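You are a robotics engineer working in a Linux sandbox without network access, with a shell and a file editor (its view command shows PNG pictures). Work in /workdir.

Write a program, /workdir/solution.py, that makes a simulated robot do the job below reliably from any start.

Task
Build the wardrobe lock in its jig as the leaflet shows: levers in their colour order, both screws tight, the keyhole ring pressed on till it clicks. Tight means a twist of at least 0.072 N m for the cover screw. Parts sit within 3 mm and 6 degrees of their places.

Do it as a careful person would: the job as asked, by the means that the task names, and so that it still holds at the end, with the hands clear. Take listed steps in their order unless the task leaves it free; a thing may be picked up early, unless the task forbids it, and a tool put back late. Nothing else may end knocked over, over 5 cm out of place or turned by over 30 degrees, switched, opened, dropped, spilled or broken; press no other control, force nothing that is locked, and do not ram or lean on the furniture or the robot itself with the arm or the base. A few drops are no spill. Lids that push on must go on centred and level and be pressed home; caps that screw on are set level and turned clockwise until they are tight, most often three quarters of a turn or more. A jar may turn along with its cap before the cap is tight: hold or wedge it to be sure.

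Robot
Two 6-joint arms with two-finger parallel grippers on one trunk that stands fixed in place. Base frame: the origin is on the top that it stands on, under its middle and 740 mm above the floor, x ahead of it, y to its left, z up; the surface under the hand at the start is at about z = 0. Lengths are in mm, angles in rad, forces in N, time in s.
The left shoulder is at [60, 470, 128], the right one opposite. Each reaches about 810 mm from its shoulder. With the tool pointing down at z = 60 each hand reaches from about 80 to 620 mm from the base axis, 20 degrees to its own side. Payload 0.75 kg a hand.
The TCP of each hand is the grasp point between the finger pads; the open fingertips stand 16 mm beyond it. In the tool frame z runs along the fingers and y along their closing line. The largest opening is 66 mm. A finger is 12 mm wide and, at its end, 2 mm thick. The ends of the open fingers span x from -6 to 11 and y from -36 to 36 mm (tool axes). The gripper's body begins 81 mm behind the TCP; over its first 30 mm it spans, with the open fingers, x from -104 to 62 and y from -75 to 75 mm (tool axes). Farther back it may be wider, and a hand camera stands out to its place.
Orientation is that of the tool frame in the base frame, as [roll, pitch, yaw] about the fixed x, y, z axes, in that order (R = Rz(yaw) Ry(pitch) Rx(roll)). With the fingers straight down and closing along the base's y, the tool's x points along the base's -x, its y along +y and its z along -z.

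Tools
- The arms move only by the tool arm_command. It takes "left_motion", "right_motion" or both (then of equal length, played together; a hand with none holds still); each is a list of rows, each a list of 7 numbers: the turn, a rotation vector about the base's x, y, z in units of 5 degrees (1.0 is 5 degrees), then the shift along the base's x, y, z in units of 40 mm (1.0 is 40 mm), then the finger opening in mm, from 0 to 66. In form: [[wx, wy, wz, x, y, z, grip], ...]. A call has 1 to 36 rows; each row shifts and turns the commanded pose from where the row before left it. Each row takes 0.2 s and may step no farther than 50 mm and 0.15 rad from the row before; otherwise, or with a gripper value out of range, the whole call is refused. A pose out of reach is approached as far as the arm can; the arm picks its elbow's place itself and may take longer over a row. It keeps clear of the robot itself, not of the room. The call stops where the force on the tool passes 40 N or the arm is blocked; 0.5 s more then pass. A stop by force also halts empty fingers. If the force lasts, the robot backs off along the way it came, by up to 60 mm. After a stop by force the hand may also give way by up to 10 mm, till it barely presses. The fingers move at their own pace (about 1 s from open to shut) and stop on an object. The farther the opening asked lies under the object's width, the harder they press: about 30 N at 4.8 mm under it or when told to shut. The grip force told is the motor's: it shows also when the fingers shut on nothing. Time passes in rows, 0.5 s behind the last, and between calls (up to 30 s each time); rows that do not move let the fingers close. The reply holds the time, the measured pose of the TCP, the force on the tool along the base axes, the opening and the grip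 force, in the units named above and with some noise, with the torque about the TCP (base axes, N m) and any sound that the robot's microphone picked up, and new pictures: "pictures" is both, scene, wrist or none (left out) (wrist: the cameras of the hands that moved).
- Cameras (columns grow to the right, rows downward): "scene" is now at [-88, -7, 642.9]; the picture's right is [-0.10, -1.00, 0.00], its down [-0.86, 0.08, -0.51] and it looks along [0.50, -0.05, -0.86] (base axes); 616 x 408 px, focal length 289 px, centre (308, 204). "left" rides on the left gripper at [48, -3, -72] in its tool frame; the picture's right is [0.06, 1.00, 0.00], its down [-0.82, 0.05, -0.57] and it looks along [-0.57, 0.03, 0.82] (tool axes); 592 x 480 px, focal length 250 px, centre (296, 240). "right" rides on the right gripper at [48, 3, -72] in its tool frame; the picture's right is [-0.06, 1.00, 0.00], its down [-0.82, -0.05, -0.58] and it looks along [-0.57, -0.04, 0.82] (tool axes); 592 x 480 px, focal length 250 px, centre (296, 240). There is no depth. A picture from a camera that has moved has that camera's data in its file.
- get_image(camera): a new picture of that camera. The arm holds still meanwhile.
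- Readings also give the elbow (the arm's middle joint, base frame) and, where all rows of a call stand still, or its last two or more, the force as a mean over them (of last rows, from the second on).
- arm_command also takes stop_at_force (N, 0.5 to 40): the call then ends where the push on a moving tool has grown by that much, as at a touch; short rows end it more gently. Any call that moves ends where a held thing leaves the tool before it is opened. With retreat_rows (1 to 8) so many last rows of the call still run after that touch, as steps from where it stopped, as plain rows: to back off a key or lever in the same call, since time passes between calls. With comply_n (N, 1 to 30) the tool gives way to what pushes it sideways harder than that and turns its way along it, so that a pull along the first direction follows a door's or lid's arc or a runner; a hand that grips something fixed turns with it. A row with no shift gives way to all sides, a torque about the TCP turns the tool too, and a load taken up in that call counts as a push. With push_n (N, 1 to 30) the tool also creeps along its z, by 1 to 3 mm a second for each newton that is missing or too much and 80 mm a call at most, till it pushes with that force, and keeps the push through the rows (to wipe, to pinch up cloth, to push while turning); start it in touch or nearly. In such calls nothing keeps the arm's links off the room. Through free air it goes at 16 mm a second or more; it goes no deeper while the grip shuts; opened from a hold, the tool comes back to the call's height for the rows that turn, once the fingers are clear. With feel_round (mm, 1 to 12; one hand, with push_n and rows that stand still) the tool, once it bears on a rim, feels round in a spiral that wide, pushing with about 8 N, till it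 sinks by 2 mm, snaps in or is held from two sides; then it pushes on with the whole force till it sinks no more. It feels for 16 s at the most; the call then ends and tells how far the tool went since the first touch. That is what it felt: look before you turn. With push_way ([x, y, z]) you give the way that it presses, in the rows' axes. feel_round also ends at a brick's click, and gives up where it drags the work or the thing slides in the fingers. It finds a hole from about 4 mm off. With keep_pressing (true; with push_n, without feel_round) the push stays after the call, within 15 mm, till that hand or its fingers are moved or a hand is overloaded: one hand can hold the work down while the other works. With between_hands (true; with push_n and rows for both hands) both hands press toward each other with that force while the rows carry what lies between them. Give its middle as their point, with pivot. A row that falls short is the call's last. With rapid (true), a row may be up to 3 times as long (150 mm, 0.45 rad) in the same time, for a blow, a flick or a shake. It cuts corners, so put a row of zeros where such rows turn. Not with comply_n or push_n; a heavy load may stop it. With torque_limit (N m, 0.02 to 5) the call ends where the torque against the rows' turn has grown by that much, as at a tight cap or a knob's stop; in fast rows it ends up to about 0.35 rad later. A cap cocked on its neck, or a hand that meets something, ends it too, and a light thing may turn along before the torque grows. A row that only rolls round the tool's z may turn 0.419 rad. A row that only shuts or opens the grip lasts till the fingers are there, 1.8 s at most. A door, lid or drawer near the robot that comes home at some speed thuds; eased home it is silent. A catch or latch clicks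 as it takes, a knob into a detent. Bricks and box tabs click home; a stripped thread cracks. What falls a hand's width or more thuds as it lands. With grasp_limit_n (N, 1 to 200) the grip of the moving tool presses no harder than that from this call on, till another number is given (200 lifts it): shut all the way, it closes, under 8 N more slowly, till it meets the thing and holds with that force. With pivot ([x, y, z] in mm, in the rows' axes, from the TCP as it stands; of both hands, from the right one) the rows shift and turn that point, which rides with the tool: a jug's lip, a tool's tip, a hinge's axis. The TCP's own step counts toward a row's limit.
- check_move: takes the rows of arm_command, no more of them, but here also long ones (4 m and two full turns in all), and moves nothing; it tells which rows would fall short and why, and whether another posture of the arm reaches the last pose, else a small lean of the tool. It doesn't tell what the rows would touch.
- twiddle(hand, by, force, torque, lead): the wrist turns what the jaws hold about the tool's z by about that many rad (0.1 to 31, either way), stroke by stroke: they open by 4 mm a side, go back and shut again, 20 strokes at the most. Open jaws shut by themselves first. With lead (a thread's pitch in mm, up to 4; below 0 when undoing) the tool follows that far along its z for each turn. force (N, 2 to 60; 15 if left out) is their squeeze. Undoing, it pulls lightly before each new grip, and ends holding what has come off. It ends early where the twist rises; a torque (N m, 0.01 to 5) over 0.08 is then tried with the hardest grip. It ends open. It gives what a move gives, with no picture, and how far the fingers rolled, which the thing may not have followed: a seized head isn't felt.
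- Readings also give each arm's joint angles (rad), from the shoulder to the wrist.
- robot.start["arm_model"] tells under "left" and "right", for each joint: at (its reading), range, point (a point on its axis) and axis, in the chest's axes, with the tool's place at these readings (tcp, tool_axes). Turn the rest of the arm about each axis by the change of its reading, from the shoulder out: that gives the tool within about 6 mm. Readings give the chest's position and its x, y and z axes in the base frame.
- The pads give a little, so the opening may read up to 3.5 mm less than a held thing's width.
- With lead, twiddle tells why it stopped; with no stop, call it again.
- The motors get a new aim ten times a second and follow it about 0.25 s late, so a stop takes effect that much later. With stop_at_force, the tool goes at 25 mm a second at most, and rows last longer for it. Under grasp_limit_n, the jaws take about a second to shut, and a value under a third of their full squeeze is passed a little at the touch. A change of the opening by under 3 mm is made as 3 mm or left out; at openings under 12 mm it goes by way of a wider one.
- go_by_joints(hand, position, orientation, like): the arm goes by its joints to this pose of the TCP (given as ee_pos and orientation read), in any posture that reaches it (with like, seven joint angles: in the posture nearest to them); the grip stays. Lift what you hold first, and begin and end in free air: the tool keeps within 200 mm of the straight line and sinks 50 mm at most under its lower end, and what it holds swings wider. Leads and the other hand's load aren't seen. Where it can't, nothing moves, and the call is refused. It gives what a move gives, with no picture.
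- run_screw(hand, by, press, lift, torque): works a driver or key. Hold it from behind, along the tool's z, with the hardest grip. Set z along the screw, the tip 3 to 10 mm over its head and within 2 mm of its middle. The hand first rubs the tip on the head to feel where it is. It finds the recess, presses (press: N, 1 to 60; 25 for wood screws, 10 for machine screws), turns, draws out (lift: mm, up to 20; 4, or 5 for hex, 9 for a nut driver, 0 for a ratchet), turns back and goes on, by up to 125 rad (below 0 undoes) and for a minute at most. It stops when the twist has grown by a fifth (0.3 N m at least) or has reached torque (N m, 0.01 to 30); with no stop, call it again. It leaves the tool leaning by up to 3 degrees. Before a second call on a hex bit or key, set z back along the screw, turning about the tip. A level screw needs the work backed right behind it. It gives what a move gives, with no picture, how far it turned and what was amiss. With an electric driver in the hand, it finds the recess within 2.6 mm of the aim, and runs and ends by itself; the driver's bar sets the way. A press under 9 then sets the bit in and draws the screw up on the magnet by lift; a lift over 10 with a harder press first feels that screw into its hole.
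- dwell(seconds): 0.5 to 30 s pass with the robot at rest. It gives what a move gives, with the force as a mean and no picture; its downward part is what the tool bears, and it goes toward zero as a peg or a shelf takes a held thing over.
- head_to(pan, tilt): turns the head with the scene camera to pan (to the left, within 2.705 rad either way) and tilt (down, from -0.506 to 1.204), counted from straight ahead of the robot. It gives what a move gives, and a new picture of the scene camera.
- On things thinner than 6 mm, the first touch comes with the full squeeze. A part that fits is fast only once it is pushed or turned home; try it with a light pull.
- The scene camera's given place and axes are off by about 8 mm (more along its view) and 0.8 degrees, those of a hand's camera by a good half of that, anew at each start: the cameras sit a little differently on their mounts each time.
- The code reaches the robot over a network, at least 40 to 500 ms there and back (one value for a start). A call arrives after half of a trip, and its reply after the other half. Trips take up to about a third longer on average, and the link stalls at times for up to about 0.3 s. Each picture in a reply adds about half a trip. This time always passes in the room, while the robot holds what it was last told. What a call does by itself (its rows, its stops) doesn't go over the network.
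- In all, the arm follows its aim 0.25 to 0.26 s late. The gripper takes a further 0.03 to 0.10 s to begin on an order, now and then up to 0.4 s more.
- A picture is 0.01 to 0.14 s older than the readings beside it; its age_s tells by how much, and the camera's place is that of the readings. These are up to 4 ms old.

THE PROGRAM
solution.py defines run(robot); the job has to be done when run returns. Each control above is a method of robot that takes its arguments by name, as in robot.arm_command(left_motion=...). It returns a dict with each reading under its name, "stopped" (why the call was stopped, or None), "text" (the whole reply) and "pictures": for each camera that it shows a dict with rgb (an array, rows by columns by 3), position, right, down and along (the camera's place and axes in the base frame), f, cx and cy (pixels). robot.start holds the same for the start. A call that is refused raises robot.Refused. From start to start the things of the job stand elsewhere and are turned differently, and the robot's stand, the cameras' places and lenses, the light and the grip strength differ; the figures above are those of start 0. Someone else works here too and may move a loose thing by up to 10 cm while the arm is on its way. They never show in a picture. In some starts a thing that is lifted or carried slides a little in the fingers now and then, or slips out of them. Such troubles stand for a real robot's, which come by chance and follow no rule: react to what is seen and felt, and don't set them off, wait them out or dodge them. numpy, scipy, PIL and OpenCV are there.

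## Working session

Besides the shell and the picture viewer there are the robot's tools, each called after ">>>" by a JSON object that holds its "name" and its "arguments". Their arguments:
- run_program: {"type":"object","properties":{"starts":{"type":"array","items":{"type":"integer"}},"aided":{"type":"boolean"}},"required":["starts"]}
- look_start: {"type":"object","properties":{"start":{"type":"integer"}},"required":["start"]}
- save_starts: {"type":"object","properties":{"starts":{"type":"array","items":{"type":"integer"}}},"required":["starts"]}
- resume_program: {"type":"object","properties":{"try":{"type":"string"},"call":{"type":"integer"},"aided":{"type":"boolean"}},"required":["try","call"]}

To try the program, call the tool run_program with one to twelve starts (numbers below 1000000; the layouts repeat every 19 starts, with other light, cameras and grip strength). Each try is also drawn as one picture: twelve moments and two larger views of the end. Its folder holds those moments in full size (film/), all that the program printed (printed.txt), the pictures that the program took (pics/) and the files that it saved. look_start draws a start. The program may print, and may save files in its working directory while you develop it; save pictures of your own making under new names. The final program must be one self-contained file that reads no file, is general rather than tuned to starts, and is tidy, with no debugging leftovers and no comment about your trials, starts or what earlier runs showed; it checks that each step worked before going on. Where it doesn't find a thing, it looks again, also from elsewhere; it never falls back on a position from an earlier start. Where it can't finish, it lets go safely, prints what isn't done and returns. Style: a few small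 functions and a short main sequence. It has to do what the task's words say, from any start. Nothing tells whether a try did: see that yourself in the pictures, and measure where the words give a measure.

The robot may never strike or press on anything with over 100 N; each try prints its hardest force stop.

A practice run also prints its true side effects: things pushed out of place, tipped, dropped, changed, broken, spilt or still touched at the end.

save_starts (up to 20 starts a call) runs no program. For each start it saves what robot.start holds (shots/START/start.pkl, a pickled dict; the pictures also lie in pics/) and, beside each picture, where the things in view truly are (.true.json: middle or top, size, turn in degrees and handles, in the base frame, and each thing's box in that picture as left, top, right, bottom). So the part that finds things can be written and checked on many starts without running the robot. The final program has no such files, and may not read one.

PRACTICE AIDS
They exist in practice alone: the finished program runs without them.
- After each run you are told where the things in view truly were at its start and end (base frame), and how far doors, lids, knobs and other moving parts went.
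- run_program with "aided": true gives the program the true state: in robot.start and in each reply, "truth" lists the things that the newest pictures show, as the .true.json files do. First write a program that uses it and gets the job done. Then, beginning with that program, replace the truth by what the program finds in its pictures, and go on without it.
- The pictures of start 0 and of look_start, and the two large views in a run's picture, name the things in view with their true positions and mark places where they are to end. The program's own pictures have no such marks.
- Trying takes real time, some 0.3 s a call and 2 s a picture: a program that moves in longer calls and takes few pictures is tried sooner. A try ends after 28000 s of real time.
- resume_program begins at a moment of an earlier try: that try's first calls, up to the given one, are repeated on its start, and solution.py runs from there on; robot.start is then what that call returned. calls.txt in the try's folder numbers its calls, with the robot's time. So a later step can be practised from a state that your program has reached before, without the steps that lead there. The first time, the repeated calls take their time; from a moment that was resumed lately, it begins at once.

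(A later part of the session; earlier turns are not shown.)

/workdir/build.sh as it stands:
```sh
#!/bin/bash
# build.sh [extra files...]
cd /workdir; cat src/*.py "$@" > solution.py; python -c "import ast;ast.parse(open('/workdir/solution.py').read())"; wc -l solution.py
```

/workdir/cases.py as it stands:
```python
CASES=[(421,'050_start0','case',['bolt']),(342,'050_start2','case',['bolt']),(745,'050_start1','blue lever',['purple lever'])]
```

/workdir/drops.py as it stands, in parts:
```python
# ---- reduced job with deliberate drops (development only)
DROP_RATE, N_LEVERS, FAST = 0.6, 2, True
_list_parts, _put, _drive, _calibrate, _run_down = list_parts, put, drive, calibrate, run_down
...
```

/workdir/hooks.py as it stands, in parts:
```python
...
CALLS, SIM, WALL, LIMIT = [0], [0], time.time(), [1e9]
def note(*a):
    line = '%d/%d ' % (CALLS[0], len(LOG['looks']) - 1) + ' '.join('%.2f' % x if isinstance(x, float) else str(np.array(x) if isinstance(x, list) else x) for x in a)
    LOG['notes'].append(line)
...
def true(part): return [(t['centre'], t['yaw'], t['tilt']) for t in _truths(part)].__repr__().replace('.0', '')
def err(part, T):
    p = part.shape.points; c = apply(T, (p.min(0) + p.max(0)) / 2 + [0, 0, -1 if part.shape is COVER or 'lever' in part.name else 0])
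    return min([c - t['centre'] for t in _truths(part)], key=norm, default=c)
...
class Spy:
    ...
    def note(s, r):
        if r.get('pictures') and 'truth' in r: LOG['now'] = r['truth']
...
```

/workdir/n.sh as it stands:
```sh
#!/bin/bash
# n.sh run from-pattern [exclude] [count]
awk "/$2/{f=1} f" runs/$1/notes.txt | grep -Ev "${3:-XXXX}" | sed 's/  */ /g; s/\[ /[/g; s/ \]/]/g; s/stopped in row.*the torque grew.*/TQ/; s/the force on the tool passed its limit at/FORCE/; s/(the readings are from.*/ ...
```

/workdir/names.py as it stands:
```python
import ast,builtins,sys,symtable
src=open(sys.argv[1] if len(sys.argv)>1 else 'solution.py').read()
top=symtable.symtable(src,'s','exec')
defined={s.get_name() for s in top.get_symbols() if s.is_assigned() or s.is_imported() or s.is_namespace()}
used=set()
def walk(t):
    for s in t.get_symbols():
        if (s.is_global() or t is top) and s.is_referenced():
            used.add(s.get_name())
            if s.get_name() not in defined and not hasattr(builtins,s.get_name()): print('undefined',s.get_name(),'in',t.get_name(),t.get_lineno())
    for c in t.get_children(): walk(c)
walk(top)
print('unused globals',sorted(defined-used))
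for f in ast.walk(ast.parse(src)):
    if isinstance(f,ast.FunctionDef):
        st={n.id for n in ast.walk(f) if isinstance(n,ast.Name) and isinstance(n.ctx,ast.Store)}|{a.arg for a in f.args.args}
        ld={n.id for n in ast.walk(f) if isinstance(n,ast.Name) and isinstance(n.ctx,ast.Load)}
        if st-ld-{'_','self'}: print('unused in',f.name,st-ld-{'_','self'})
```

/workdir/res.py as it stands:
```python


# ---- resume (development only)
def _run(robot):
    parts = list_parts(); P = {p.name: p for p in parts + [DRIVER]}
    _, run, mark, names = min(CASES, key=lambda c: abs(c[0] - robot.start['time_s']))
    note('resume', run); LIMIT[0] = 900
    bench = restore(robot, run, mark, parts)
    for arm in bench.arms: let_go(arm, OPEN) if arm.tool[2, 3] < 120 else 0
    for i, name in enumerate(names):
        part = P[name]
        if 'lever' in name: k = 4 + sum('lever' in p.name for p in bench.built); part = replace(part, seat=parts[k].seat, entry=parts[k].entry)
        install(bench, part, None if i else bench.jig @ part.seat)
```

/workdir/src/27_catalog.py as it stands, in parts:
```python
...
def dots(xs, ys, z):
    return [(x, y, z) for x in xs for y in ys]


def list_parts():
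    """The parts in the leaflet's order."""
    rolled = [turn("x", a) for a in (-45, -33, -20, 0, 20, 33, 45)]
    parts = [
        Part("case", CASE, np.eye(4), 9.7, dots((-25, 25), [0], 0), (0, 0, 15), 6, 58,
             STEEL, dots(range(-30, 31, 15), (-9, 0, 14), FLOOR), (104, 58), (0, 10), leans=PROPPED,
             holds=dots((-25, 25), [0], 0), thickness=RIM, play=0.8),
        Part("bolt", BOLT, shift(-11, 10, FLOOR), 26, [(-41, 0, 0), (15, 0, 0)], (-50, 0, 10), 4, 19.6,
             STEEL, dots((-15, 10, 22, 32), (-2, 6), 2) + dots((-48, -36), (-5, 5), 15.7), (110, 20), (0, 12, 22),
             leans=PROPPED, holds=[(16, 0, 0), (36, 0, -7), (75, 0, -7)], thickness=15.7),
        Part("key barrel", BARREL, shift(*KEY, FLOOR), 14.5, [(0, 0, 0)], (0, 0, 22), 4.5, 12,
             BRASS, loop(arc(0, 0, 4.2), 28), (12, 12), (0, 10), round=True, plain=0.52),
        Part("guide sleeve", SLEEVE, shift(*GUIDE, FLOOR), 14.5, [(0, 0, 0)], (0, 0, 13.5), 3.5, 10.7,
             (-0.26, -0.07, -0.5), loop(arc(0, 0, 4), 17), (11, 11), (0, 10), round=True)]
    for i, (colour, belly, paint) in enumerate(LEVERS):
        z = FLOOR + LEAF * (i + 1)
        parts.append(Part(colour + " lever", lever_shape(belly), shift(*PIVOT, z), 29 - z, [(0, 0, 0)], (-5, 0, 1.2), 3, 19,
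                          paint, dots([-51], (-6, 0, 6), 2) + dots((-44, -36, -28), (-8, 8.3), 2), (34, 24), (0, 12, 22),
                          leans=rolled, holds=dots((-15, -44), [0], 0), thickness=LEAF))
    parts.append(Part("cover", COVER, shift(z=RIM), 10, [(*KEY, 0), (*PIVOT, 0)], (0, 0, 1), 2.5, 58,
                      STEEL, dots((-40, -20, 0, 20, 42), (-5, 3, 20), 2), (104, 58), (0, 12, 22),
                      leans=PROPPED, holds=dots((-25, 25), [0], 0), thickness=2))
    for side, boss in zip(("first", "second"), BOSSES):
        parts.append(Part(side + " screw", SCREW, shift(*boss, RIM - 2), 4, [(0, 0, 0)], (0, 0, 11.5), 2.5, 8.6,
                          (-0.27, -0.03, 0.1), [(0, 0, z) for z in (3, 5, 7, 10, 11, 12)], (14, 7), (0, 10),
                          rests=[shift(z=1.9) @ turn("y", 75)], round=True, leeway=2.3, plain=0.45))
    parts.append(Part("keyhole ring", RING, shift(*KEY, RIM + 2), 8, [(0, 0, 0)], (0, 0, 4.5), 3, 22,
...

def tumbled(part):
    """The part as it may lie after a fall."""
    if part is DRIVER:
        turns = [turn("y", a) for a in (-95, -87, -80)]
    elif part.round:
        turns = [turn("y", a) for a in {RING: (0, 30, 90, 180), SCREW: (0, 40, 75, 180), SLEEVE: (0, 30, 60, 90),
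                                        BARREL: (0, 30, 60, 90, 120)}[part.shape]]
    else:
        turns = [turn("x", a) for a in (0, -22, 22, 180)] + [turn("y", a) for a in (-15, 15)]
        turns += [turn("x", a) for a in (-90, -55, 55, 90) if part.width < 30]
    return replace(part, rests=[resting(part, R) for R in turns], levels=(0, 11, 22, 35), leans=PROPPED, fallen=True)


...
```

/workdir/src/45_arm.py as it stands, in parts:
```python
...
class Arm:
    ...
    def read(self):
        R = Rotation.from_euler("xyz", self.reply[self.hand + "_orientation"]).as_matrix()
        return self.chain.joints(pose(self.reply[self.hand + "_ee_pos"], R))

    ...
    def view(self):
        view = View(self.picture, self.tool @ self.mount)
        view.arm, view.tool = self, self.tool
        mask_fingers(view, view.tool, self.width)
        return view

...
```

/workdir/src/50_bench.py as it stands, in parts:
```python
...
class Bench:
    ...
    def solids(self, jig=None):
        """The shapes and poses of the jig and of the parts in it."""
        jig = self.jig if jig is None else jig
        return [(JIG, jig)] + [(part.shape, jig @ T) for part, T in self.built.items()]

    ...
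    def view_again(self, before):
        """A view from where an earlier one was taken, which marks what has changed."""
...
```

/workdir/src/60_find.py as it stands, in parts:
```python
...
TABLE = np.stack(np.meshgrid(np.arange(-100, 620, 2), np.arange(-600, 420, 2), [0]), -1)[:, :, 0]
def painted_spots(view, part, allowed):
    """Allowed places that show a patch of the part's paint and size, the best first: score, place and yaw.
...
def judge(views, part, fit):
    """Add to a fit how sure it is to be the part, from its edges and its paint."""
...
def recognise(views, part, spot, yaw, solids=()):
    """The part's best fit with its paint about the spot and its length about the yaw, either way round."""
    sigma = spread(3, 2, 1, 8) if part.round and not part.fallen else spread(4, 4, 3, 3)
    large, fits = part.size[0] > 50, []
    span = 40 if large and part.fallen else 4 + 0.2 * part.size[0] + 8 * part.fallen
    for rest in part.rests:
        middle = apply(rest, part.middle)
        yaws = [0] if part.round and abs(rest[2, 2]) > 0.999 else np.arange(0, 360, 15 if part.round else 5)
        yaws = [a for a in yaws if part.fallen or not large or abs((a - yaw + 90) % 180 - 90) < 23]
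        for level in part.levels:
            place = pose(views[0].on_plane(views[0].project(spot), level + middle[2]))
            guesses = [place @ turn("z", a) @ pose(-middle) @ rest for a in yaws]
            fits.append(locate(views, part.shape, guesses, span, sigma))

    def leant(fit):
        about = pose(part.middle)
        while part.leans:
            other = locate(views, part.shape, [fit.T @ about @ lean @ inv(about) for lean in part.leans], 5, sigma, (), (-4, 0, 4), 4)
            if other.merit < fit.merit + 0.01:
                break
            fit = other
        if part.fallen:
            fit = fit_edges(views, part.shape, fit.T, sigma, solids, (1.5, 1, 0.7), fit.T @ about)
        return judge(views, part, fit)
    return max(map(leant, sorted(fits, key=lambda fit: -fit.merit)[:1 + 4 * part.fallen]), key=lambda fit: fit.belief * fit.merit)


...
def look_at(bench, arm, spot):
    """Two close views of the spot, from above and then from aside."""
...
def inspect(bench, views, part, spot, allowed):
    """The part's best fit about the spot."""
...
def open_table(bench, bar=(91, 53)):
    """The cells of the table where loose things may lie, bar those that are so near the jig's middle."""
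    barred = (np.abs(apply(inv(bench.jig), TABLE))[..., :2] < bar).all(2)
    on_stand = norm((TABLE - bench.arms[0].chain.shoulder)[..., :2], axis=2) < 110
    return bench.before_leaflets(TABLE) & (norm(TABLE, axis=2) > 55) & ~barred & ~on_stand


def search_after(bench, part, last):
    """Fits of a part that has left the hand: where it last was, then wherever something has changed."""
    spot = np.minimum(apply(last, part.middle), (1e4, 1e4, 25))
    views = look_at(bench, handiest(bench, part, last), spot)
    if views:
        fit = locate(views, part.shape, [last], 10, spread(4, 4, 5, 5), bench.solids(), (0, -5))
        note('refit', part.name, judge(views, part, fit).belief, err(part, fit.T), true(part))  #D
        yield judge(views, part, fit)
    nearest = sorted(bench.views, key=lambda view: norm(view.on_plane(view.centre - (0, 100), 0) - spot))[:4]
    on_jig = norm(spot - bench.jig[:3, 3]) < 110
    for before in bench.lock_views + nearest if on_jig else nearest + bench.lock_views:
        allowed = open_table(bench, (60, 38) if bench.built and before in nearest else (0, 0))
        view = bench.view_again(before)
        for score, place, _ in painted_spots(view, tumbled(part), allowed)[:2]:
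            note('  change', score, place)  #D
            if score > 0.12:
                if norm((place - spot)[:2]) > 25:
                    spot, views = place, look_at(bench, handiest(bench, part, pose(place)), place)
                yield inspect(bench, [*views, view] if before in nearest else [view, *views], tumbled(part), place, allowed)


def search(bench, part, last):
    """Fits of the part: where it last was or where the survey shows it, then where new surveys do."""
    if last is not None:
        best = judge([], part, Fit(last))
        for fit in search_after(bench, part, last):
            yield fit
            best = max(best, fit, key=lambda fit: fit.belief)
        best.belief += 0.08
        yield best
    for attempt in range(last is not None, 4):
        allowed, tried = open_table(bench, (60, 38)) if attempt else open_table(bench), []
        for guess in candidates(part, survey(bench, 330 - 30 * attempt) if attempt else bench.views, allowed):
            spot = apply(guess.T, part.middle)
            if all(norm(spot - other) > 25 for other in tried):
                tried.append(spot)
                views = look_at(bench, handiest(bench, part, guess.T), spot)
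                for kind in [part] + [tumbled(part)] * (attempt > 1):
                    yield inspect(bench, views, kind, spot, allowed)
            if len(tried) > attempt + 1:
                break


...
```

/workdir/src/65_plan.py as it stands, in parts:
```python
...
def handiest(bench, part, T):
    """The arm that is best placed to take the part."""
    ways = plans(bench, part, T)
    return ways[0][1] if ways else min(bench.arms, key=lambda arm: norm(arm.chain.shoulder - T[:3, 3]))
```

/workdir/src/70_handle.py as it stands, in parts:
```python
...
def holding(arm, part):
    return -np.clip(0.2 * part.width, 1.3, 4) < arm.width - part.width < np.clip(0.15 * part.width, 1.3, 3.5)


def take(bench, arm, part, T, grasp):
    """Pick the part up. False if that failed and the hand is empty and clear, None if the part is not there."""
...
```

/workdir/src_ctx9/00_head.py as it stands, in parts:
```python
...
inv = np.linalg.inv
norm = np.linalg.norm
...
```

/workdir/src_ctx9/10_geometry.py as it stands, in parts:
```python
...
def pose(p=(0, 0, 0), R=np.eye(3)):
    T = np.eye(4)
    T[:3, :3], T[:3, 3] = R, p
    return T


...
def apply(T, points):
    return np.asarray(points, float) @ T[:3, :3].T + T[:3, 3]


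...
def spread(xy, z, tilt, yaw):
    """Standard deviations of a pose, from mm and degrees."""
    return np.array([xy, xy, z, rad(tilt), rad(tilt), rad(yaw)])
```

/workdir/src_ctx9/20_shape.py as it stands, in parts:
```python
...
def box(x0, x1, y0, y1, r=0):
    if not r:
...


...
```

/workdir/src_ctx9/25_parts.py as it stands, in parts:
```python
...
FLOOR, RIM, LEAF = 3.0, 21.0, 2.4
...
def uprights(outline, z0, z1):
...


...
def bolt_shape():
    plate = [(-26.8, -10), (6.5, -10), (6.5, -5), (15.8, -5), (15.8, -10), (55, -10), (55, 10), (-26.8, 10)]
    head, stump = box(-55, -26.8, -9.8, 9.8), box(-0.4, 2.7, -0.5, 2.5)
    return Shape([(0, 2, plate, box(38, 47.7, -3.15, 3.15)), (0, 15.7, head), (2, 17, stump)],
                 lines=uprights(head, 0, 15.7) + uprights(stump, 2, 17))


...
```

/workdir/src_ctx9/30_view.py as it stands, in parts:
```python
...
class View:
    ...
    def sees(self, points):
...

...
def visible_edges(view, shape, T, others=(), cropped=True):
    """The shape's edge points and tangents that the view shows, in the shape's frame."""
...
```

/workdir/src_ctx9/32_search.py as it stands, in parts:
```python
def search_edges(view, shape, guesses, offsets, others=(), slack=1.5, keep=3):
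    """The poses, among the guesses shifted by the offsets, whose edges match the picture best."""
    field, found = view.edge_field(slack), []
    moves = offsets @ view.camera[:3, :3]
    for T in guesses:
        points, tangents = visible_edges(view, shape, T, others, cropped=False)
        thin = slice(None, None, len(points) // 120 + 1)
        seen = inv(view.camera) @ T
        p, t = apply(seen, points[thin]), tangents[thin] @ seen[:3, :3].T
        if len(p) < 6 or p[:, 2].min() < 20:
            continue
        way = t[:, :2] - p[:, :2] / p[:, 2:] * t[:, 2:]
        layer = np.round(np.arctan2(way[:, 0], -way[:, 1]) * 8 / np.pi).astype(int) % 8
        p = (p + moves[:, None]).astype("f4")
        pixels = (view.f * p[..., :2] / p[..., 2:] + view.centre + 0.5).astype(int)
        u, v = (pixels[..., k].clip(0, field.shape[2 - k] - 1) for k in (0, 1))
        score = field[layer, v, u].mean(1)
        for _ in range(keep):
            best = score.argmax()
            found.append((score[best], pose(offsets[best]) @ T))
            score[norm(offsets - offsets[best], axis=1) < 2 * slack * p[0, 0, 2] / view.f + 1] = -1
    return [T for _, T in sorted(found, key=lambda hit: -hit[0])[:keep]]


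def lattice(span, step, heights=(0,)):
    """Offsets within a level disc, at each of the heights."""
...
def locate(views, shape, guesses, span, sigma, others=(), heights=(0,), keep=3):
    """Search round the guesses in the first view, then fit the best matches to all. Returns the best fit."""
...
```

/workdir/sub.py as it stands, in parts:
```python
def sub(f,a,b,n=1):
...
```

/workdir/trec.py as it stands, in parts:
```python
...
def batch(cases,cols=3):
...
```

```bash
cd /workdir && export OMP_NUM_THREADS=1 OPENBLAS_NUM_THREADS=1; python - <<'E'
from sub import sub
f='src/25_parts.py'
sub(f,'box(-55, -26.8, -9.8, 9.8), box(-0.4, 2.7, -0.5, 2.5)','box(-55, -26.8, -9.7, 9.7), box(-0.4, 2.7, -0.6, 2.6)')
sub(f,'[(0, 2, plate, box(38, 47.7, -3.15, 3.15)), (0, 15.7, head), (2, 17, stump)]','[(0, 3, plate, box(38, 47.7, -3.15, 3.15)), (0, 16.9, head), (3, 17.3, stump)]')
sub(f,'uprights(head, 0, 15.7) + uprights(stump, 2, 17)','uprights(head, 0, 16.9) + uprights(stump, 3, 17.3)')
f='src/27_catalog.py'
sub(f,'(-50, 0, 10), 4, 19.6','(-50, 0, 11), 4, 19.6')
sub(f,'(-2, 6), 2) + dots((-48, -36), (-5, 5), 15.7)','(-2, 6), 3) + dots((-48, -36), (-5, 5), 17)')
sub(f,'(36, 0, -7), (75, 0, -7)], thickness=15.7','(36, 0, -8), (75, 0, -8)], thickness=17')
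sub(f,'z = FLOOR + LEAF * (i + 1)','z = FLOOR + 3 + LEAF * i')
f='src/32_search.py'
a=open(f).read(); i=a.index('    moves = offsets @'); j=a.index("    return [T for _, T in sorted(found")
sub(f,a[i:j],'''    moves = (offsets @ view.camera[:3, :3]).astype("f4")

    def match(p, layer, moves):
        x, y, z = p.T.astype("f4")[:, None] + moves.T[..., None]
        u, v = ((w / z * view.f + float(c) + 0.5).astype("i4").clip(0, n - 1) for w, c, n in zip((x, y), view.centre, field.shape[::-1]))
        return field.take((layer * field.shape[1] + v) * field.shape[2] + u).mean(1)

    for T in guesses:
        points, tangents = visible_edges(view, shape, T, others, cropped=False, most=240)
        thin = slice(None, None, len(points) // 120 + 1)
        seen = inv(view.camera) @ T
        p, t = apply(seen, points[thin]), tangents[thin] @ seen[:3, :3].T
        if len(p) < 6 or p[:, 2].min() < 20:
            continue
        way = t[:, :2] - p[:, :2] / p[:, 2:] * t[:, 2:]
        layer = np.round(np.arctan2(way[:, 0], -way[:, 1]) * 8 / np.pi).astype("i4") % 8
        thin = slice(None, None, len(p) // 35 + 1)
        likely = match(p[thin], layer[thin], moves).argsort()[-100:]
        score, near = match(p, layer, moves[likely]), offsets[likely]
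        for _ in range(keep):
            best = score.argmax()
            found.append((score[best], pose(near[best]) @ T))
            score[norm(near - near[best], axis=1) < 2 * slack * p[0, 2] / view.f + 1] = -1
''')
sub(f,', cropped=False, most=240)',', cropped=False)')
f='src/60_find.py'
sub(f,'''if part.fallen or not large or abs((a - yaw + 90) % 180 - 90) < 23]
        for level in part.levels:''','''if not large or abs((a - yaw + 90) % 180 - 90) < 23 + 15 * part.fallen]
        for level in part.levels:''')
sub(f,'''            fits.append(locate(views, part.shape, guesses, span, sigma))''','''            fits.append(locate(views, part.shape, guesses, span, sigma, keep=3 - part.fallen))''')
sub(f,'''        for score, place, _ in painted_spots(view, tumbled(part), allowed)[:2]:''','''        for score, place, _ in painted_spots(view, tumbled(part, on_jig(spot)), allowed)[:2]:''')
sub(f,'''    on_jig = norm(spot - bench.jig[:3, 3]) < 110
    for before in bench.lock_views + nearest if on_jig else nearest + bench.lock_views:''','''    for before in bench.lock_views + nearest if on_jig(spot) else nearest + bench.lock_views:''')
sub(f,'''tumbled(part), place, allowed)''','''tumbled(part, on_jig(place)), place, allowed)''')
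sub(f,'''    spot = np.minimum(apply(last, part.middle), (1e4, 1e4, 25))
''','''    def on_jig(place):
        return (np.abs(apply(inv(bench.jig), place))[:2] < (105, 70)).all()
    spot = np.minimum(apply(last, part.middle), (1e4, 1e4, 25))
''')
sub(f,'[tumbled(part)] * (attempt > 1)','[tumbled(part, False)] * (attempt > 1)')
f='src/27_catalog.py'
sub(f,'def tumbled(part):','def tumbled(part, on_jig):')
sub(f,'levels=(0, 11, 22, 35)','levels=(2, 13, 24, 35) if on_jig else (0, 13)')
E
python - <<'E'
from trec import *
batch([('051_start0',[13,11,12],10,'bolt'),('050_start2',[35,33,34],27,'bolt'),('050_start2',[39,37,38],27,'bolt'),('050_start1',[70,68,69],64,'purple lever'),('050_start1',[40,38,39],34,'key barrel','bolt')],5)
E
```

```text
multiprocessing.pool.RemoteTraceback: 
"""
Traceback (most recent call last):
  File "/workdir/trec.py", line 13, in go
    def go(a): return fake(*a)
                      ~~~~^^^^
  File "/workdir/trec.py", line 7, in fake
    allowed=open_table(b,(0,0)); spot=painted_spots(views[0],tumbled(part),allowed)[0][1]
                                                             ~~~~~~~^^^^^^
TypeError: tumbled() missing 1 required positional argument: 'on_jig'
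"""

The above exception was the direct cause of the following exception:

Traceback (most recent call last):
  File "<stdin>", line 2, in <module>
  File "/workdir/trec.py", line 16, in batch
    with Pool(2) as p: grid(sum(p.map(go,cases,1),[]),cols)
                                ~~~~~^^^^^^^^^^^^
TypeError: tumbled() missing 1 required positional argument: 'on_jig'
```

```bash
cd /workdir && export OMP_NUM_THREADS=1 OPENBLAS_NUM_THREADS=1; sed -i 's/tumbled(part)/tumbled(part,True)/g' trec.py; python - <<'E' 2>&1 | tail
from trec import *
batch([('051_start0',[13,11,12],10,'bolt'),('050_start2',[35,33,34],27,'bolt'),('050_start2',[39,37,38],27,'bolt'),('050_start1',[70,68,69],64,'purple lever'),('050_start1',[40,38,39],34,'key barrel','bolt')],5)
E
./build.sh hooks.py res.py cases.py; python names.py
```

```text
050_start2 [35, 33, 34] bolt 0.74 0.74 1130 [264. -55.  40.] -84 35 | 9s [([266, -58, 40], -85, 36)]
050_start2 [39, 37, 38] bolt 0.70 0.70 1026 [266. -50.  24.] -74 102 | 10s [([269, -52, 24], -75, 102)]
051_start0 [13, 11, 12] bolt 0.70 0.70 1061 [300. -47.  30.] -99 84 | 10s [([300, -49, 31], -99, 83)]
050_start1 [70, 68, 69] purple lever 0.86 0.86 370 [278.  23.   1.] -70 179 | 8s []
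050_start1 [40, 38, 39] key barrel 0.62 0.62 248 [158.  34.  26.] 90 1 | 3s [([159, 36, 26], -73, 0)]
1962 solution.py
unused globals ['extra', 'os']
unused in survey {'cost'}
unused in note {'s'}
```

>>> {"name": "resume_program", "arguments": {"try": "050_start0", "call": 139, "aided": true}}

```text
start 0: the program ran to its end; ended at 668 s after 79 calls; force stops 0; side effects: none; picture: runs/053_start0/film.png
truly, at the start (base frame, mm): lock case middle [212.0, -105.0, 21.0], turned 3.0 degrees; lock bolt middle [363.0, -289.0, 31.0], turned -90.0 degrees; key barrel middle [120.0, -156.0, 14.0], turned 167.0 degrees; red lock lever middle [401.0, 208.0, 23.0], turned -90.0 degrees; white lock lever middle [282.0, 108.0, 23.0], turned -90.0 degrees; blue lock lever middle [344.0, 191.0, 23.0], turned -81.0 degrees; purple lock lever middle [402.0, 108.0, 23.0], turned -90.0 degrees; green lock lever middle [284.0, 208.0, 23.0], turned -88.0 degrees; black lock lever middle [341.0, 108.0, 23.0], turned -90.0 degrees; lock cover middle [438.0, -290.0, 23.0], turned -90.0 degrees; cover screw middle [509.0, -290.0, 4.0], turned -59.0 degrees; cover screw middle [488.0, -180.0, 4.0], turned 63.0 degrees; keyhole ring middle [478.0, -73.0, 4.0], turned -143.0 degrees; lock leaflet middle [629.0, -46.0, 133.0], turned -91.0 degrees; cross screwdriver middle [287.0, -436.0, 15.0], turned -20.0 degrees; new spring middle [293.0, 460.0, 20.0], turned -90.0 degrees
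truly, at the end (base frame, mm): lock case middle [303.0, -81.0, 27.0], turned -91.0 degrees; lock bolt middle [314.0, -70.0, 24.0], turned -91.0 degrees; guide sleeve middle [93.0, -38.0, 9.0], turned -107.0 degrees; key barrel middle [120.0, -156.0, 14.0], turned 167.0 degrees; red lock lever middle [401.0, 208.0, 23.0], turned -90.0 degrees; white lock lever middle [282.0, 108.0, 23.0], turned -90.0 degrees; purple lock lever middle [402.0, 108.0, 23.0], turned -90.0 degrees; green lock lever middle [284.0, 208.0, 23.0], turned -88.0 degrees; black lock lever middle [341.0, 108.0, 23.0], turned -90.0 degrees; lock cover middle [438.0, -290.0, 23.0], turned -90.0 degrees; cover screw middle [509.0, -290.0, 4.0], turned -59.0 degrees; cover screw middle [488.0, -180.0, 4.0], turned 63.0 degrees; keyhole ring middle [478.0, -73.0, 4.0], turned -143.0 degrees; cross screwdriver middle [287.0, -436.0, 15.0], turned -20.0 degrees; lock leaflet middle [629.0, -46.0, 133.0], turned -91.0 degrees
cpu 66 looks 29 calls 79
```

>>> {"name": "resume_program", "arguments": {"try": "050_start1", "call": 300, "aided": true}}

```text
start 1: the program ran to its end; ended at 1043 s after 117 calls; force stops 0; side effects: none; picture: runs/054_start1/film.png
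truly, at the start (base frame, mm): lock case middle [137.0, -235.0, 26.0], turned -4.0 degrees; lock bolt middle [263.0, -189.0, 31.0], turned -90.0 degrees; guide sleeve middle [116.0, 164.0, 9.0], turned 125.0 degrees; key barrel middle [327.0, -77.0, 23.0], turned -110.0 degrees; red lock lever middle [301.0, 308.0, 23.0], turned -90.0 degrees; white lock lever middle [182.0, 208.0, 23.0], turned -90.0 degrees; blue lock lever middle [244.0, 303.0, 23.0], turned -89.0 degrees; purple lock lever middle [302.0, 208.0, 23.0], turned -90.0 degrees; green lock lever middle [183.0, 303.0, 23.0], turned -88.0 degrees; black lock lever middle [241.0, 208.0, 23.0], turned -90.0 degrees; lock cover middle [339.0, -196.0, 23.0], turned -88.0 degrees; cover screw middle [166.0, -89.0, 4.0], turned -128.0 degrees; keyhole ring middle [93.0, 29.0, 4.0], turned 165.0 degrees; lock leaflet middle [512.0, 2.0, 133.0], turned -84.0 degrees; cross screwdriver middle [195.0, -336.0, 15.0], turned 6.0 degrees; new spring middle [193.0, 560.0, 20.0], turned -90.0 degrees
truly, at the end (base frame, mm): lock case middle [203.0, 20.0, 27.0], turned -91.0 degrees; lock bolt middle [213.0, 31.0, 24.0], turned -91.0 degrees; guide sleeve middle [197.0, 51.0, 24.0], turned -156.0 degrees; key barrel middle [186.0, 20.0, 29.0], turned -56.0 degrees; red lock lever middle [301.0, 308.0, 23.0], turned -90.0 degrees; white lock lever middle [182.0, 208.0, 23.0], turned -90.0 degrees; blue lock lever middle [209.0, 11.0, 19.0], turned -89.0 degrees; purple lock lever middle [211.0, 10.0, 22.0], turned -88.0 degrees; green lock lever middle [183.0, 303.0, 23.0], turned -88.0 degrees; black lock lever middle [241.0, 208.0, 23.0], turned -90.0 degrees; lock cover middle [339.0, -196.0, 23.0], turned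 -88.0 degrees; cover screw middle [166.0, -89.0, 4.0], turned -128.0 degrees; keyhole ring middle [93.0, 29.0, 4.0], turned 165.0 degrees; lock leaflet middle [512.0, 2.0, 133.0], turned -84.0 degrees; new spring middle [193.0, 560.0, 20.0], turned -90.0 degrees; cross screwdriver middle [195.0, -336.0, 15.0], turned 6.0 degrees
cpu 53 looks 35 calls 117
```

```bash
cd /workdir; ./n.sh 053_start0 resume "settle|again|change" 32; ./n.sh 054_start1 resume "settle|again|change" 45
```

```text
0/-1 resume 050_start0
4/12 refit bolt 0.32 [18.9 -27.2 -8.1] [([300, -49, 31], -99, 83)]
7/13 inspect bolt True 0.78 tilt 83.96 [-0.2 1. -0.5] [([300, -49, 31], -99, 83)]
7/13 plan left 8.02 -0.00 [-34. 1.8 8.5]
10/14 hover 0.83 305 [0.5 -0.5 -0.2]
14/14 down [17.9 1.8 -0.4]
16/14 grip -0.36 16.50 [1.1 -1.1 0.8]
17/14 relay 14.26 [107.3 39. 7.1] 45.00
20/14 down [25.1 2.1 -0.2]
27/16 refit bolt 0.31 [-2.9 -0.7 -1.6] [([108, 44, 9], -42, 0)]
35/19 inspect bolt True 0.45 tilt 88.87 [159.9 -117.9 13.9] [([108, 44, 9], -42, 0)]
39/21 inspect bolt True 0.37 tilt 85.61 [175.8 -124.4 7.7] [([108, 44, 9], -42, 0)]
47/24 inspect bolt True 0.78 tilt 0.77 [-0.4 1.3 -0.7] [([108, 44, 9], -42, 0)]
47/24 plan left 4.73 24.00 [-48.4 -0. 7.3]
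50/25 hover 0.77 210 [-0.5 0.3 -0.3]
53/25 down [18.1 0.9 -0.8]
55/25 grip -0.76 19.40 [-0.1 -0.4 0.7]
59/26 held 0.73 168 [-0.1 -0.1 0.2 -0.7 -0.2 -0.5] [([312, -67, 60], -90, 0)]
59/26 miss [-1.7 2.7 35.7 -1.3 2.7 35.4]
63/27 held 0.75 169 [0. -0. -0. -0.2 0.1 -0.1] [([313, -70, 59], -91, 1)]
63/27 miss [-0.2 -0.3 34.8 -0.1 -0.3 34.7]
74/27 down [34.8 25.6 22.8 20.8 18.3 15.3 12.9 10.7 7.8 5.1 3. 0.1]
74/27 lower 0 0.09 [0.6 0.2 0.6 0.2]
79/28 seated 0.82 off 0.97 askew 1.67 False [([314, -70, 24], -91, 0)]
79/28 ==== done bolt wall 176 cpu 66 sim 667
0/-1 resume 050_start1
7/13 refit purple lever 0.00 [209.6 10.1 18.2] []
14/16 inspect purple lever True 0.81 tilt 179.88 [277.3 23.7 2.1] []
14/16 plan left 16.02 -174.00 [-20.3 0. 4.2]
16/17 hover 0.83 142 [0.3 -0.3 0.8]
19/17 down [18.2 1.4 0.8]
21/17 grip 0.79 18.20 [0.6 2.9 -0.6]
22/17 !! arm_command stopped in row 5 (left hand): the held thing left the tool; the commanded pose is now the measured one []
30/19 refit purple lever 0.00 [286.9 25.7 32.4] []
35/20 inspect purple lever True 0.80 tilt 179.32 [277.1 46.6 3.] []
35/20 plan left 16.02 -174.00 [-20.3 0. 4.2]
37/21 hover 0.85 156 [-0.3 1.6 -0.2]
42/21 down [18.4 1.8 0.5]
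44/21 grip 0.53 17.80 [0.3 4.2 -0.5]
45/21 relay 29.05 [128.9 -50.9 2.4] 180.00
47/21 !! arm_command stopped in row 4 (left hand): the held thing left the tool; the commanded pose is now the measured one []
55/23 refit purple lever 0.30 [3.6 7.8 3.5] [([100, -77, 1], 45, 180)]
58/24 inspect purple lever True 0.86 tilt 179.38 [-3.1 0.5 1.6] [([100, -77, 1], 45, 180)]
58/24 plan right 11.26 138.00 [-47. -0. 3.4]
60/25 hover 0.85 84 [0. 1.4 -0.]
65/25 down [19. 3.5 3.4 3.3 3.2]
67/25 grip 3.24 20.30 [-4.5 1.4 -0.6]
68/25 relay 26.58 [99.9 -160.9 8.6] 86.00
73/25 down [23.5 4.4 1.1 0.1]
80/27 refit purple lever 0.00 [-3.8 -29.6 25.2] [([103, -133, 1], -88, 0)]
88/30 inspect purple lever True 0.86 tilt 0.36 [-4.6 0.9 0.4] [([103, -133, 1], -88, 0)]
88/30 plan right 4.55 -0.00 [-5. 0. -1.8]
90/31 hover 0.88 227 [-0.3 0.1 -0.2]
96/31 down [18.6 2.5 1.7 1.6 1.6 1.6]
98/31 grip 1.57 18.50 [0.2 -0.3 -1.5]
101/32 held 0.79 170 [0. 0.2 -0.1 0.2 0.4 -0.4] [([212, 10, 53], -89, 0)]
101/32 miss [-0.1 -1.1 30.9]
106/33 held 0.81 170 [0. -0. -0. 0.2 -0. -0.1] [([212, 11, 52], -89, 0)]
106/33 miss [-0.1 0.1 29.9]
112/33 down [21.5 12.5 9.9 7.2 4.8 2.5 0.]
112/33 lower 8.36 0.00 [-0.1 -0.2]
117/34 seated 0.78 off 0.36 askew 1.60 False [([211, 10, 22], -88, 0)]
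117/34 ==== done purple lever wall 229 cpu 53 sim 1043
```

```bash
cd /workdir && python - <<'E'
from sub import sub
f='src/60_find.py'
a=open(f).read(); i=a.index('def search_after('); j=a.index("def search(")
sub(f,a[i:j],'''def search_after(bench, part, last):
    """Fits of a part that has left the hand: where it last was, then wherever something has changed nearby."""
    def fallen(place):
        return tumbled(part, (np.abs(apply(inv(bench.jig), place))[:2] < (105, 70)).all())
    spot = np.minimum(apply(last, part.middle), (1e4, 1e4, 25))
    views = look_at(bench, handiest(bench, part, last), spot)
    if views:
        fit = locate(views, part.shape, [last], 10, spread(4, 4, 5, 5), bench.solids(), (0, -5))
        note('refit', part.name, judge(views, part, fit).belief, err(part, fit.T), true(part))  #D
        yield judge(views, part, fit)
    nearby, around = norm((TABLE - spot)[..., :2], axis=2) < 140, lattice(60, 20) + spot * (1, 1, 0)
    earlier = sorted(bench.views, key=lambda view: -view.sees(around).mean() / norm(view.eye - spot))[:3]
    for before in bench.lock_views + earlier if norm(spot - bench.jig[:3, 3]) < 110 else earlier + bench.lock_views:
        allowed = nearby & open_table(bench, (60, 38) if bench.built and before in earlier else (0, 0))
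        view = bench.view_again(before)
        for score, place, _ in painted_spots(view, fallen(spot), allowed)[:2]:
            note('  change', score, place)  #D
            if score > 0.12:
                if norm((place - spot)[:2]) > 25:
                    spot, views = place, look_at(bench, handiest(bench, part, pose(place)), place)
                yield inspect(bench, [*views, view] if before in earlier else [view, *views], fallen(place), place, allowed)


''')
sub('src/27_catalog.py','holds=dots((-15, -44), [0], 0)','holds=[(-44, 0, 0)]')
sub('src/70_handle.py','0.15 * part.width, 1.3','0.18 * part.width, 1.3')
sub('drops.py','DROP_RATE, N_LEVERS, FAST = 0.6, 2, True','DROP_RATE, N_LEVERS, FAST, LIMIT[0] = 0.6, 2, True, 3600')
E
./build.sh hooks.py drops.py; python names.py
```

```text
1985 solution.py
unused globals ['_calibrate', 'extra', 'os', 'restore']
unused in survey {'cost'}
unused in note {'s'}
```

>>> {"name": "run_program", "arguments": {"starts": [10,13,17], "aided": true}}

```text
start 10: the program ran to its end; ended at 1488 s after 670 calls; force stops 0; side effects: none; picture: runs/055_start10/film.png
truly, at the start (base frame, mm): lock case middle [198.0, 108.0, 15.0], turned 48.0 degrees; lock bolt middle [363.0, -189.0, 31.0], turned -90.0 degrees; key barrel middle [478.0, 18.0, 14.0], turned 48.0 degrees; red lock lever middle [403.0, 315.0, 23.0], turned -96.0 degrees; white lock lever middle [282.0, 208.0, 23.0], turned -90.0 degrees; blue lock lever middle [350.0, 311.0, 23.0], turned -90.0 degrees; purple lock lever middle [402.0, 208.0, 23.0], turned -90.0 degrees; green lock lever middle [279.0, 298.0, 23.0], turned -91.0 degrees; black lock lever middle [342.0, 217.0, 23.0], turned -88.0 degrees; lock cover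 middle [438.0, -190.0, 23.0], turned -90.0 degrees; cover screw middle [230.0, 237.0, 4.0], turned -126.0 degrees; cover screw middle [368.0, 106.0, 4.0], turned -79.0 degrees; keyhole ring middle [178.0, 7.0, 4.0], turned -106.0 degrees; lock leaflet middle [632.0, 20.0, 133.0], turned -90.0 degrees; new spring middle [293.0, 560.0, 20.0], turned -90.0 degrees; cross screwdriver middle [468.0, -328.0, 15.0], turned -6.0 degrees
truly, at the end (base frame, mm): lock case middle [303.0, 20.0, 27.0], turned -90.0 degrees; lock bolt middle [313.0, 30.0, 24.0], turned -90.0 degrees; key barrel middle [287.0, 20.0, 29.0], turned 55.0 degrees; white lock lever middle [282.0, 208.0, 23.0], turned -90.0 degrees; blue lock lever middle [350.0, 311.0, 23.0], turned -90.0 degrees; purple lock lever middle [402.0, 208.0, 23.0], turned -90.0 degrees; black lock lever middle [342.0, 217.0, 23.0], turned -88.0 degrees; lock cover middle [304.0, 19.0, 34.0], turned -92.0 degrees; keyhole ring middle [178.0, 7.0, 4.0], turned -106.0 degrees; cross screwdriver middle [468.0, -328.0, 15.0], turned -6.0 degrees; new spring middle [293.0, 560.0, 20.0], turned -90.0 degrees; handle leaflet middle [631.0, 740.0, 133.0], turned -90.0 degrees
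Not done: the first screw could not be picked up. Parts that are not in the lock: first screw, keyhole ring.
cpu 121 looks 149 calls 670

start 13: the program ran to its end; ended at 2437 s after 929 calls; force stops 1, the hardest at 41 N; side effects: none; picture: runs/055_start13/film.png
truly, at the start (base frame, mm): lock case middle [163.0, -192.0, 27.0], turned -123.0 degrees; lock bolt middle [263.0, -189.0, 31.0], turned -90.0 degrees; key barrel middle [10.0, 212.0, 14.0], turned -55.0 degrees; red lock lever middle [302.0, 295.0, 23.0], turned -95.0 degrees; white lock lever middle [181.0, 208.0, 23.0], turned -86.0 degrees; blue lock lever middle [244.0, 311.0, 23.0], turned -98.0 degrees; purple lock lever middle [302.0, 208.0, 23.0], turned -90.0 degrees; green lock lever middle [180.0, 308.0, 23.0], turned -90.0 degrees; black lock lever middle [241.0, 208.0, 23.0], turned -90.0 degrees; lock cover middle [342.0, -187.0, 23.0], turned -87.0 degrees; cover screw middle [267.0, 72.0, 4.0], turned 6.0 degrees; keyhole ring middle [286.0, 38.0, 4.0], turned 91.0 degrees; new spring middle [193.0, 560.0, 20.0], turned -90.0 degrees; cross screwdriver middle [177.0, -329.0, 15.0], turned -14.0 degrees; handle leaflet middle [532.0, 740.0, 133.0], turned -90.0 degrees
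truly, at the end (base frame, mm): lock case middle [204.0, 20.0, 27.0], turned -90.0 degrees; lock bolt middle [213.0, 29.0, 24.0], turned -89.0 degrees; white lock lever middle [181.0, 208.0, 23.0], turned -86.0 degrees; blue lock lever middle [244.0, 311.0, 23.0], turned -98.0 degrees; purple lock lever middle [302.0, 208.0, 23.0], turned -90.0 degrees; black lock lever middle [241.0, 208.0, 23.0], turned -90.0 degrees; lock cover middle [204.0, 21.0, 34.0], turned -90.0 degrees; cover screw middle [262.0, 132.0, 4.0], turned -136.0 degrees; keyhole ring middle [286.0, 38.0, 4.0], turned 91.0 degrees; new spring middle [193.0, 560.0, 20.0], turned -90.0 degrees; cross screwdriver middle [177.0, -329.0, 15.0], turned -14.0 degrees; latch tongue middle [243.0, 740.0, 87.0], turned -90.0 degrees; bridge plate middle [233.0, 740.0, 92.0], turned -90.0 degrees; handle leaflet middle [532.0, 740.0, 133.0], turned -90.0 degrees; lock leaflet middle [522.0, -37.0, 133.0], turned -93.0 degrees
Not done: the first screw could not be picked up. Parts that are not in the lock: first screw, keyhole ring.
cpu 202 looks 237 calls 929

start 17: the program ran to its end; ended at 961 s after 340 calls; force stops 2, the hardest at 54 N; side effects: none; picture: runs/055_start17/film.png
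truly, at the start (base frame, mm): lock case middle [152.0, -184.0, 21.0], turned -35.0 degrees; lock bolt middle [313.0, -339.0, 31.0], turned -90.0 degrees; key barrel middle [367.0, -115.0, 23.0], turned 102.0 degrees; red lock lever middle [351.0, 158.0, 23.0], turned -90.0 degrees; white lock lever middle [232.0, 58.0, 23.0], turned -90.0 degrees; blue lock lever middle [290.0, 158.0, 23.0], turned -90.0 degrees; purple lock lever middle [334.0, 74.0, 18.0], turned -96.0 degrees; green lock lever middle [230.0, 158.0, 23.0], turned -90.0 degrees; black lock lever middle [276.0, 71.0, 18.0], turned -92.0 degrees; lock cover middle [380.0, -341.0, 23.0], turned -91.0 degrees; keyhole ring middle [54.0, -306.0, 4.0], turned 72.0 degrees; lock leaflet middle [573.0, -136.0, 133.0], turned -89.0 degrees; new spring middle [243.0, 410.0, 20.0], turned -90.0 degrees; cross screwdriver middle [284.0, -487.0, 15.0], turned 32.0 degrees
truly, at the end (base frame, mm): lock case middle [254.0, -130.0, 27.0], turned -90.0 degrees; lock bolt middle [264.0, -119.0, 24.0], turned -90.0 degrees; guide sleeve middle [247.0, -98.0, 24.0], turned 120.0 degrees; key barrel middle [237.0, -129.0, 29.0], turned -125.0 degrees; red lock lever middle [351.0, 158.0, 23.0], turned -90.0 degrees; white lock lever middle [272.0, -131.0, 25.0], turned -90.0 degrees; blue lock lever middle [290.0, 158.0, 23.0], turned -90.0 degrees; purple lock lever middle [334.0, 74.0, 18.0], turned -96.0 degrees; green lock lever middle [230.0, 158.0, 23.0], turned -90.0 degrees; black lock lever middle [276.0, 71.0, 18.0], turned -92.0 degrees; lock cover middle [380.0, -341.0, 23.0], turned -91.0 degrees; cover screw middle [204.0, -16.0, 4.0], turned 103.0 degrees; cover screw middle [444.0, -29.0,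 4.0], turned -3.0 degrees; keyhole ring middle [54.0, -306.0, 4.0], turned 72.0 degrees; cross screwdriver middle [284.0, -487.0, 15.0], turned 32.0 degrees; bridge plate middle [283.0, 590.0, 92.0], turned -90.0 degrees
Not done: the white lever could not be picked up. Parts that are not in the lock: white lever, green lever, cover, first screw, second screw, keyhole ring.
cpu 125 looks 88 calls 340
```

```bash
cd /workdir; for s in 10 13 17; do echo "== $s"; grep -E "====|####|!!" runs/055_start$s/notes.txt | sed 's/  */ /g; s/arm_command stopped in row//; s/; the commanded.*//' | cut -c1-110; done; ./n.sh 055_start17 "DROP white" "settle|again|change" 40
```

```text
== 10
57/21 ==== done survey wall 98 cpu 12 sim 183
85/27 ==== done case wall 142 cpu 22 sim 244
122/33 ==== done bolt wall 215 cpu 43 sim 326
152/39 ==== done key barrel wall 252 cpu 46 sim 381
177/45 ==== done guide sleeve wall 288 cpu 51 sim 434
191/48 #### DROP red lever [-0.7 -0.9] 57.81
234/57 ==== done red lever wall 380 cpu 65 sim 558
262/63 ==== done green lever wall 427 cpu 70 sim 613
289/69 ==== done cover wall 477 cpu 77 sim 670
305/71 ==== done cover secured wall 506 cpu 78 sim 703
344/83 #### DROP first screw [-3. -0.3] 47.00
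351/85 ==== done first screw wall 573 cpu 84 sim 816
385/93 #### DROP second screw [28.2 34.1] 76.15
518/118 ==== done second screw wall 1048 cpu 102 sim 1143
== 13
55/20 ==== done survey wall 103 cpu 13 sim 192
82/26 ==== done case wall 147 cpu 21 sim 256
97/29 #### DROP bolt [ 1.1 -3.5] 65.38
144/38 ==== done bolt wall 249 cpu 39 sim 410
172/44 ==== done key barrel wall 289 cpu 43 sim 469
188/47 #### DROP guide sleeve [-17.7 19.3] 70.66
277/80 ==== done guide sleeve wall 492 cpu 90 sim 777
305/86 ==== done red lever wall 542 cpu 96 sim 839
332/92 ==== done green lever wall 594 cpu 101 sim 902
360/98 ==== done cover wall 652 cpu 108 sim 966
373/100 ==== done cover secured wall 675 cpu 109 sim 996
401/111 !! arm_command None ["right hand out of reach, approached as far as the arm can: row 20 (row 20: the a
414/112 !!  1 (right hand): the force on the tool passed its limit at 41 N (the readings are from after the st
435/115 #### DROP first screw [-51.2 5. ] 73.78
549/141 ==== done first screw wall 1015 cpu 138 sim 1403
634/173 #### DROP second screw [-55.2 -41.1] 73.22
718/191 ==== done second screw wall 1389 cpu 171 sim 1873
== 17
55/20 ==== done survey wall 102 cpu 13 sim 193
82/26 ==== done case wall 150 cpu 22 sim 261
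96/29 #### DROP bolt [ 0.2 -1.4] 65.51
101/30 ==== done bolt wall 185 cpu 30 sim 314
115/33 #### DROP key barrel [10.8 15.6] 72.00
159/40 ==== done key barrel wall 270 cpu 39 sim 436
175/43 #### DROP guide sleeve [ 0.2 -0.8] 41.77
180/44 ==== done guide sleeve wall 303 cpu 43 sim 490
197/47 #### DROP white lever [2.4 4.3] 58.63
258/63 !!  5 (right hand): the force on the tool passed its limit at 49 N (the readings are from after the sto
307/76 !!  5 (right hand): the force on the tool passed its limit at 54 N (the readings are from after the sto
197/47 #### DROP white lever [2.4 4.3] 58.63
202/48 seated 0.00 off 13.64 askew 1.52 False [([277, -135, 27], -89, 90)]
204/49 seated 0.26 off 2.69 askew 2.51 False [([277, -135, 27], -89, 90)]
208/51 refit white lever 0.24 [-13.7 5.2 32.6] [([277, -135, 27], -89, 90)]
211/52 inspect white lever True 0.73 tilt 94.37 [1.1 2.9 -1.6] [([277, -135, 27], -89, 90)]
211/52 plan right 9.98 63.43 [-5. 2.5 1.2]
213/53 hover 0.88 223 [3.7 -10.1 -0.]
218/53 down [18.1 4.7 4.5 4.3 4.5]
218/53 blocked [-0.9 -1.6 -4.4]
223/55 refit white lever 0.00 [-4.2 13.1 -9.2] [([277, -132, 27], -89, 90)]
226/56 inspect white lever True 0.74 tilt 91.51 [-6.1 -1.6 -3.9] [([277, -132, 27], -89, 90)]
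226/56 plan right 12.14 -0.00 [-49. -2.5 1.2]
229/57 hover 0.95 224 [-0.2 0.8 -0.]
234/57 down [17.4 7.5 7.4 7.4 7.3]
234/57 blocked [0.9 0.4 -7.3]
239/59 refit white lever 0.75 [-6.6 1.1 -9.7] [([277, -132, 27], -88, 89)]
239/59 plan right 15.28 -63.43 [-49. -2.5 1.2]
241/60 hover 0.92 131 [0.1 12. 0.]
248/60 down [19. 14. 14. 14. 13.9]
248/60 blocked [-1.4 -0.7 -13.9]
253/62 refit white lever 0.80 [-6.2 -6.8 -18.1] [([277, -132, 27], -88, 90)]
253/62 plan right 21.07 -8.00 [-48.6 -2.5 1.2]
255/63 hover 0.96 61 [-0. 4.2 -0.]
258/63 !! arm_command stopped in row 5 (right hand): FORCE 49 N 
258/63 blocked [-3.7 0.3 -23.3]
263/65 refit white lever 0.97 [10.3 -3.1 -16.2] [([271, -132, 25], -90, 54)]
263/65 plan right 19.83 -0.00 [-5. -2.5 1.2]
265/66 hover 0.95 80 [-0.5 -6.1 0.]
271/66 down [18.7 4.6 4.5 4.5 4.6]
271/66 blocked [-0.2 2.8 -4.4]
276/68 refit white lever 0.98 [8.2 1.4 -16.2] [([271, -132, 25], -90, 54)]
276/68 plan right 20.60 -63.43 [-5. -2.5 1.2]
278/69 hover 0.97 89 [0.5 -8.1 -0.]
286/69 down [18. 4.3 4.3 4.2 4.1]
286/69 blocked [0.4 -2.8 -4.]
291/71 refit white lever 0.00 [9.3 -1.8 -17.2] [([270, -131, 26], -90, 61)]
294/72 inspect white lever True 0.51 tilt 87.31 [0.8 32.7 -2.6] [([270, -131, 26], -90, 61)]
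302/75 inspect white lever True 0.69 tilt 86.07 [-19.5 35.7 -15.4] [([270, -131, 26], -90, 61)]
302/75 plan right 15.71 -71.43 [-5.4 -2.5 1.2]
304/76 hover 0.70 71 [-0.5 11.6 -0.]
```

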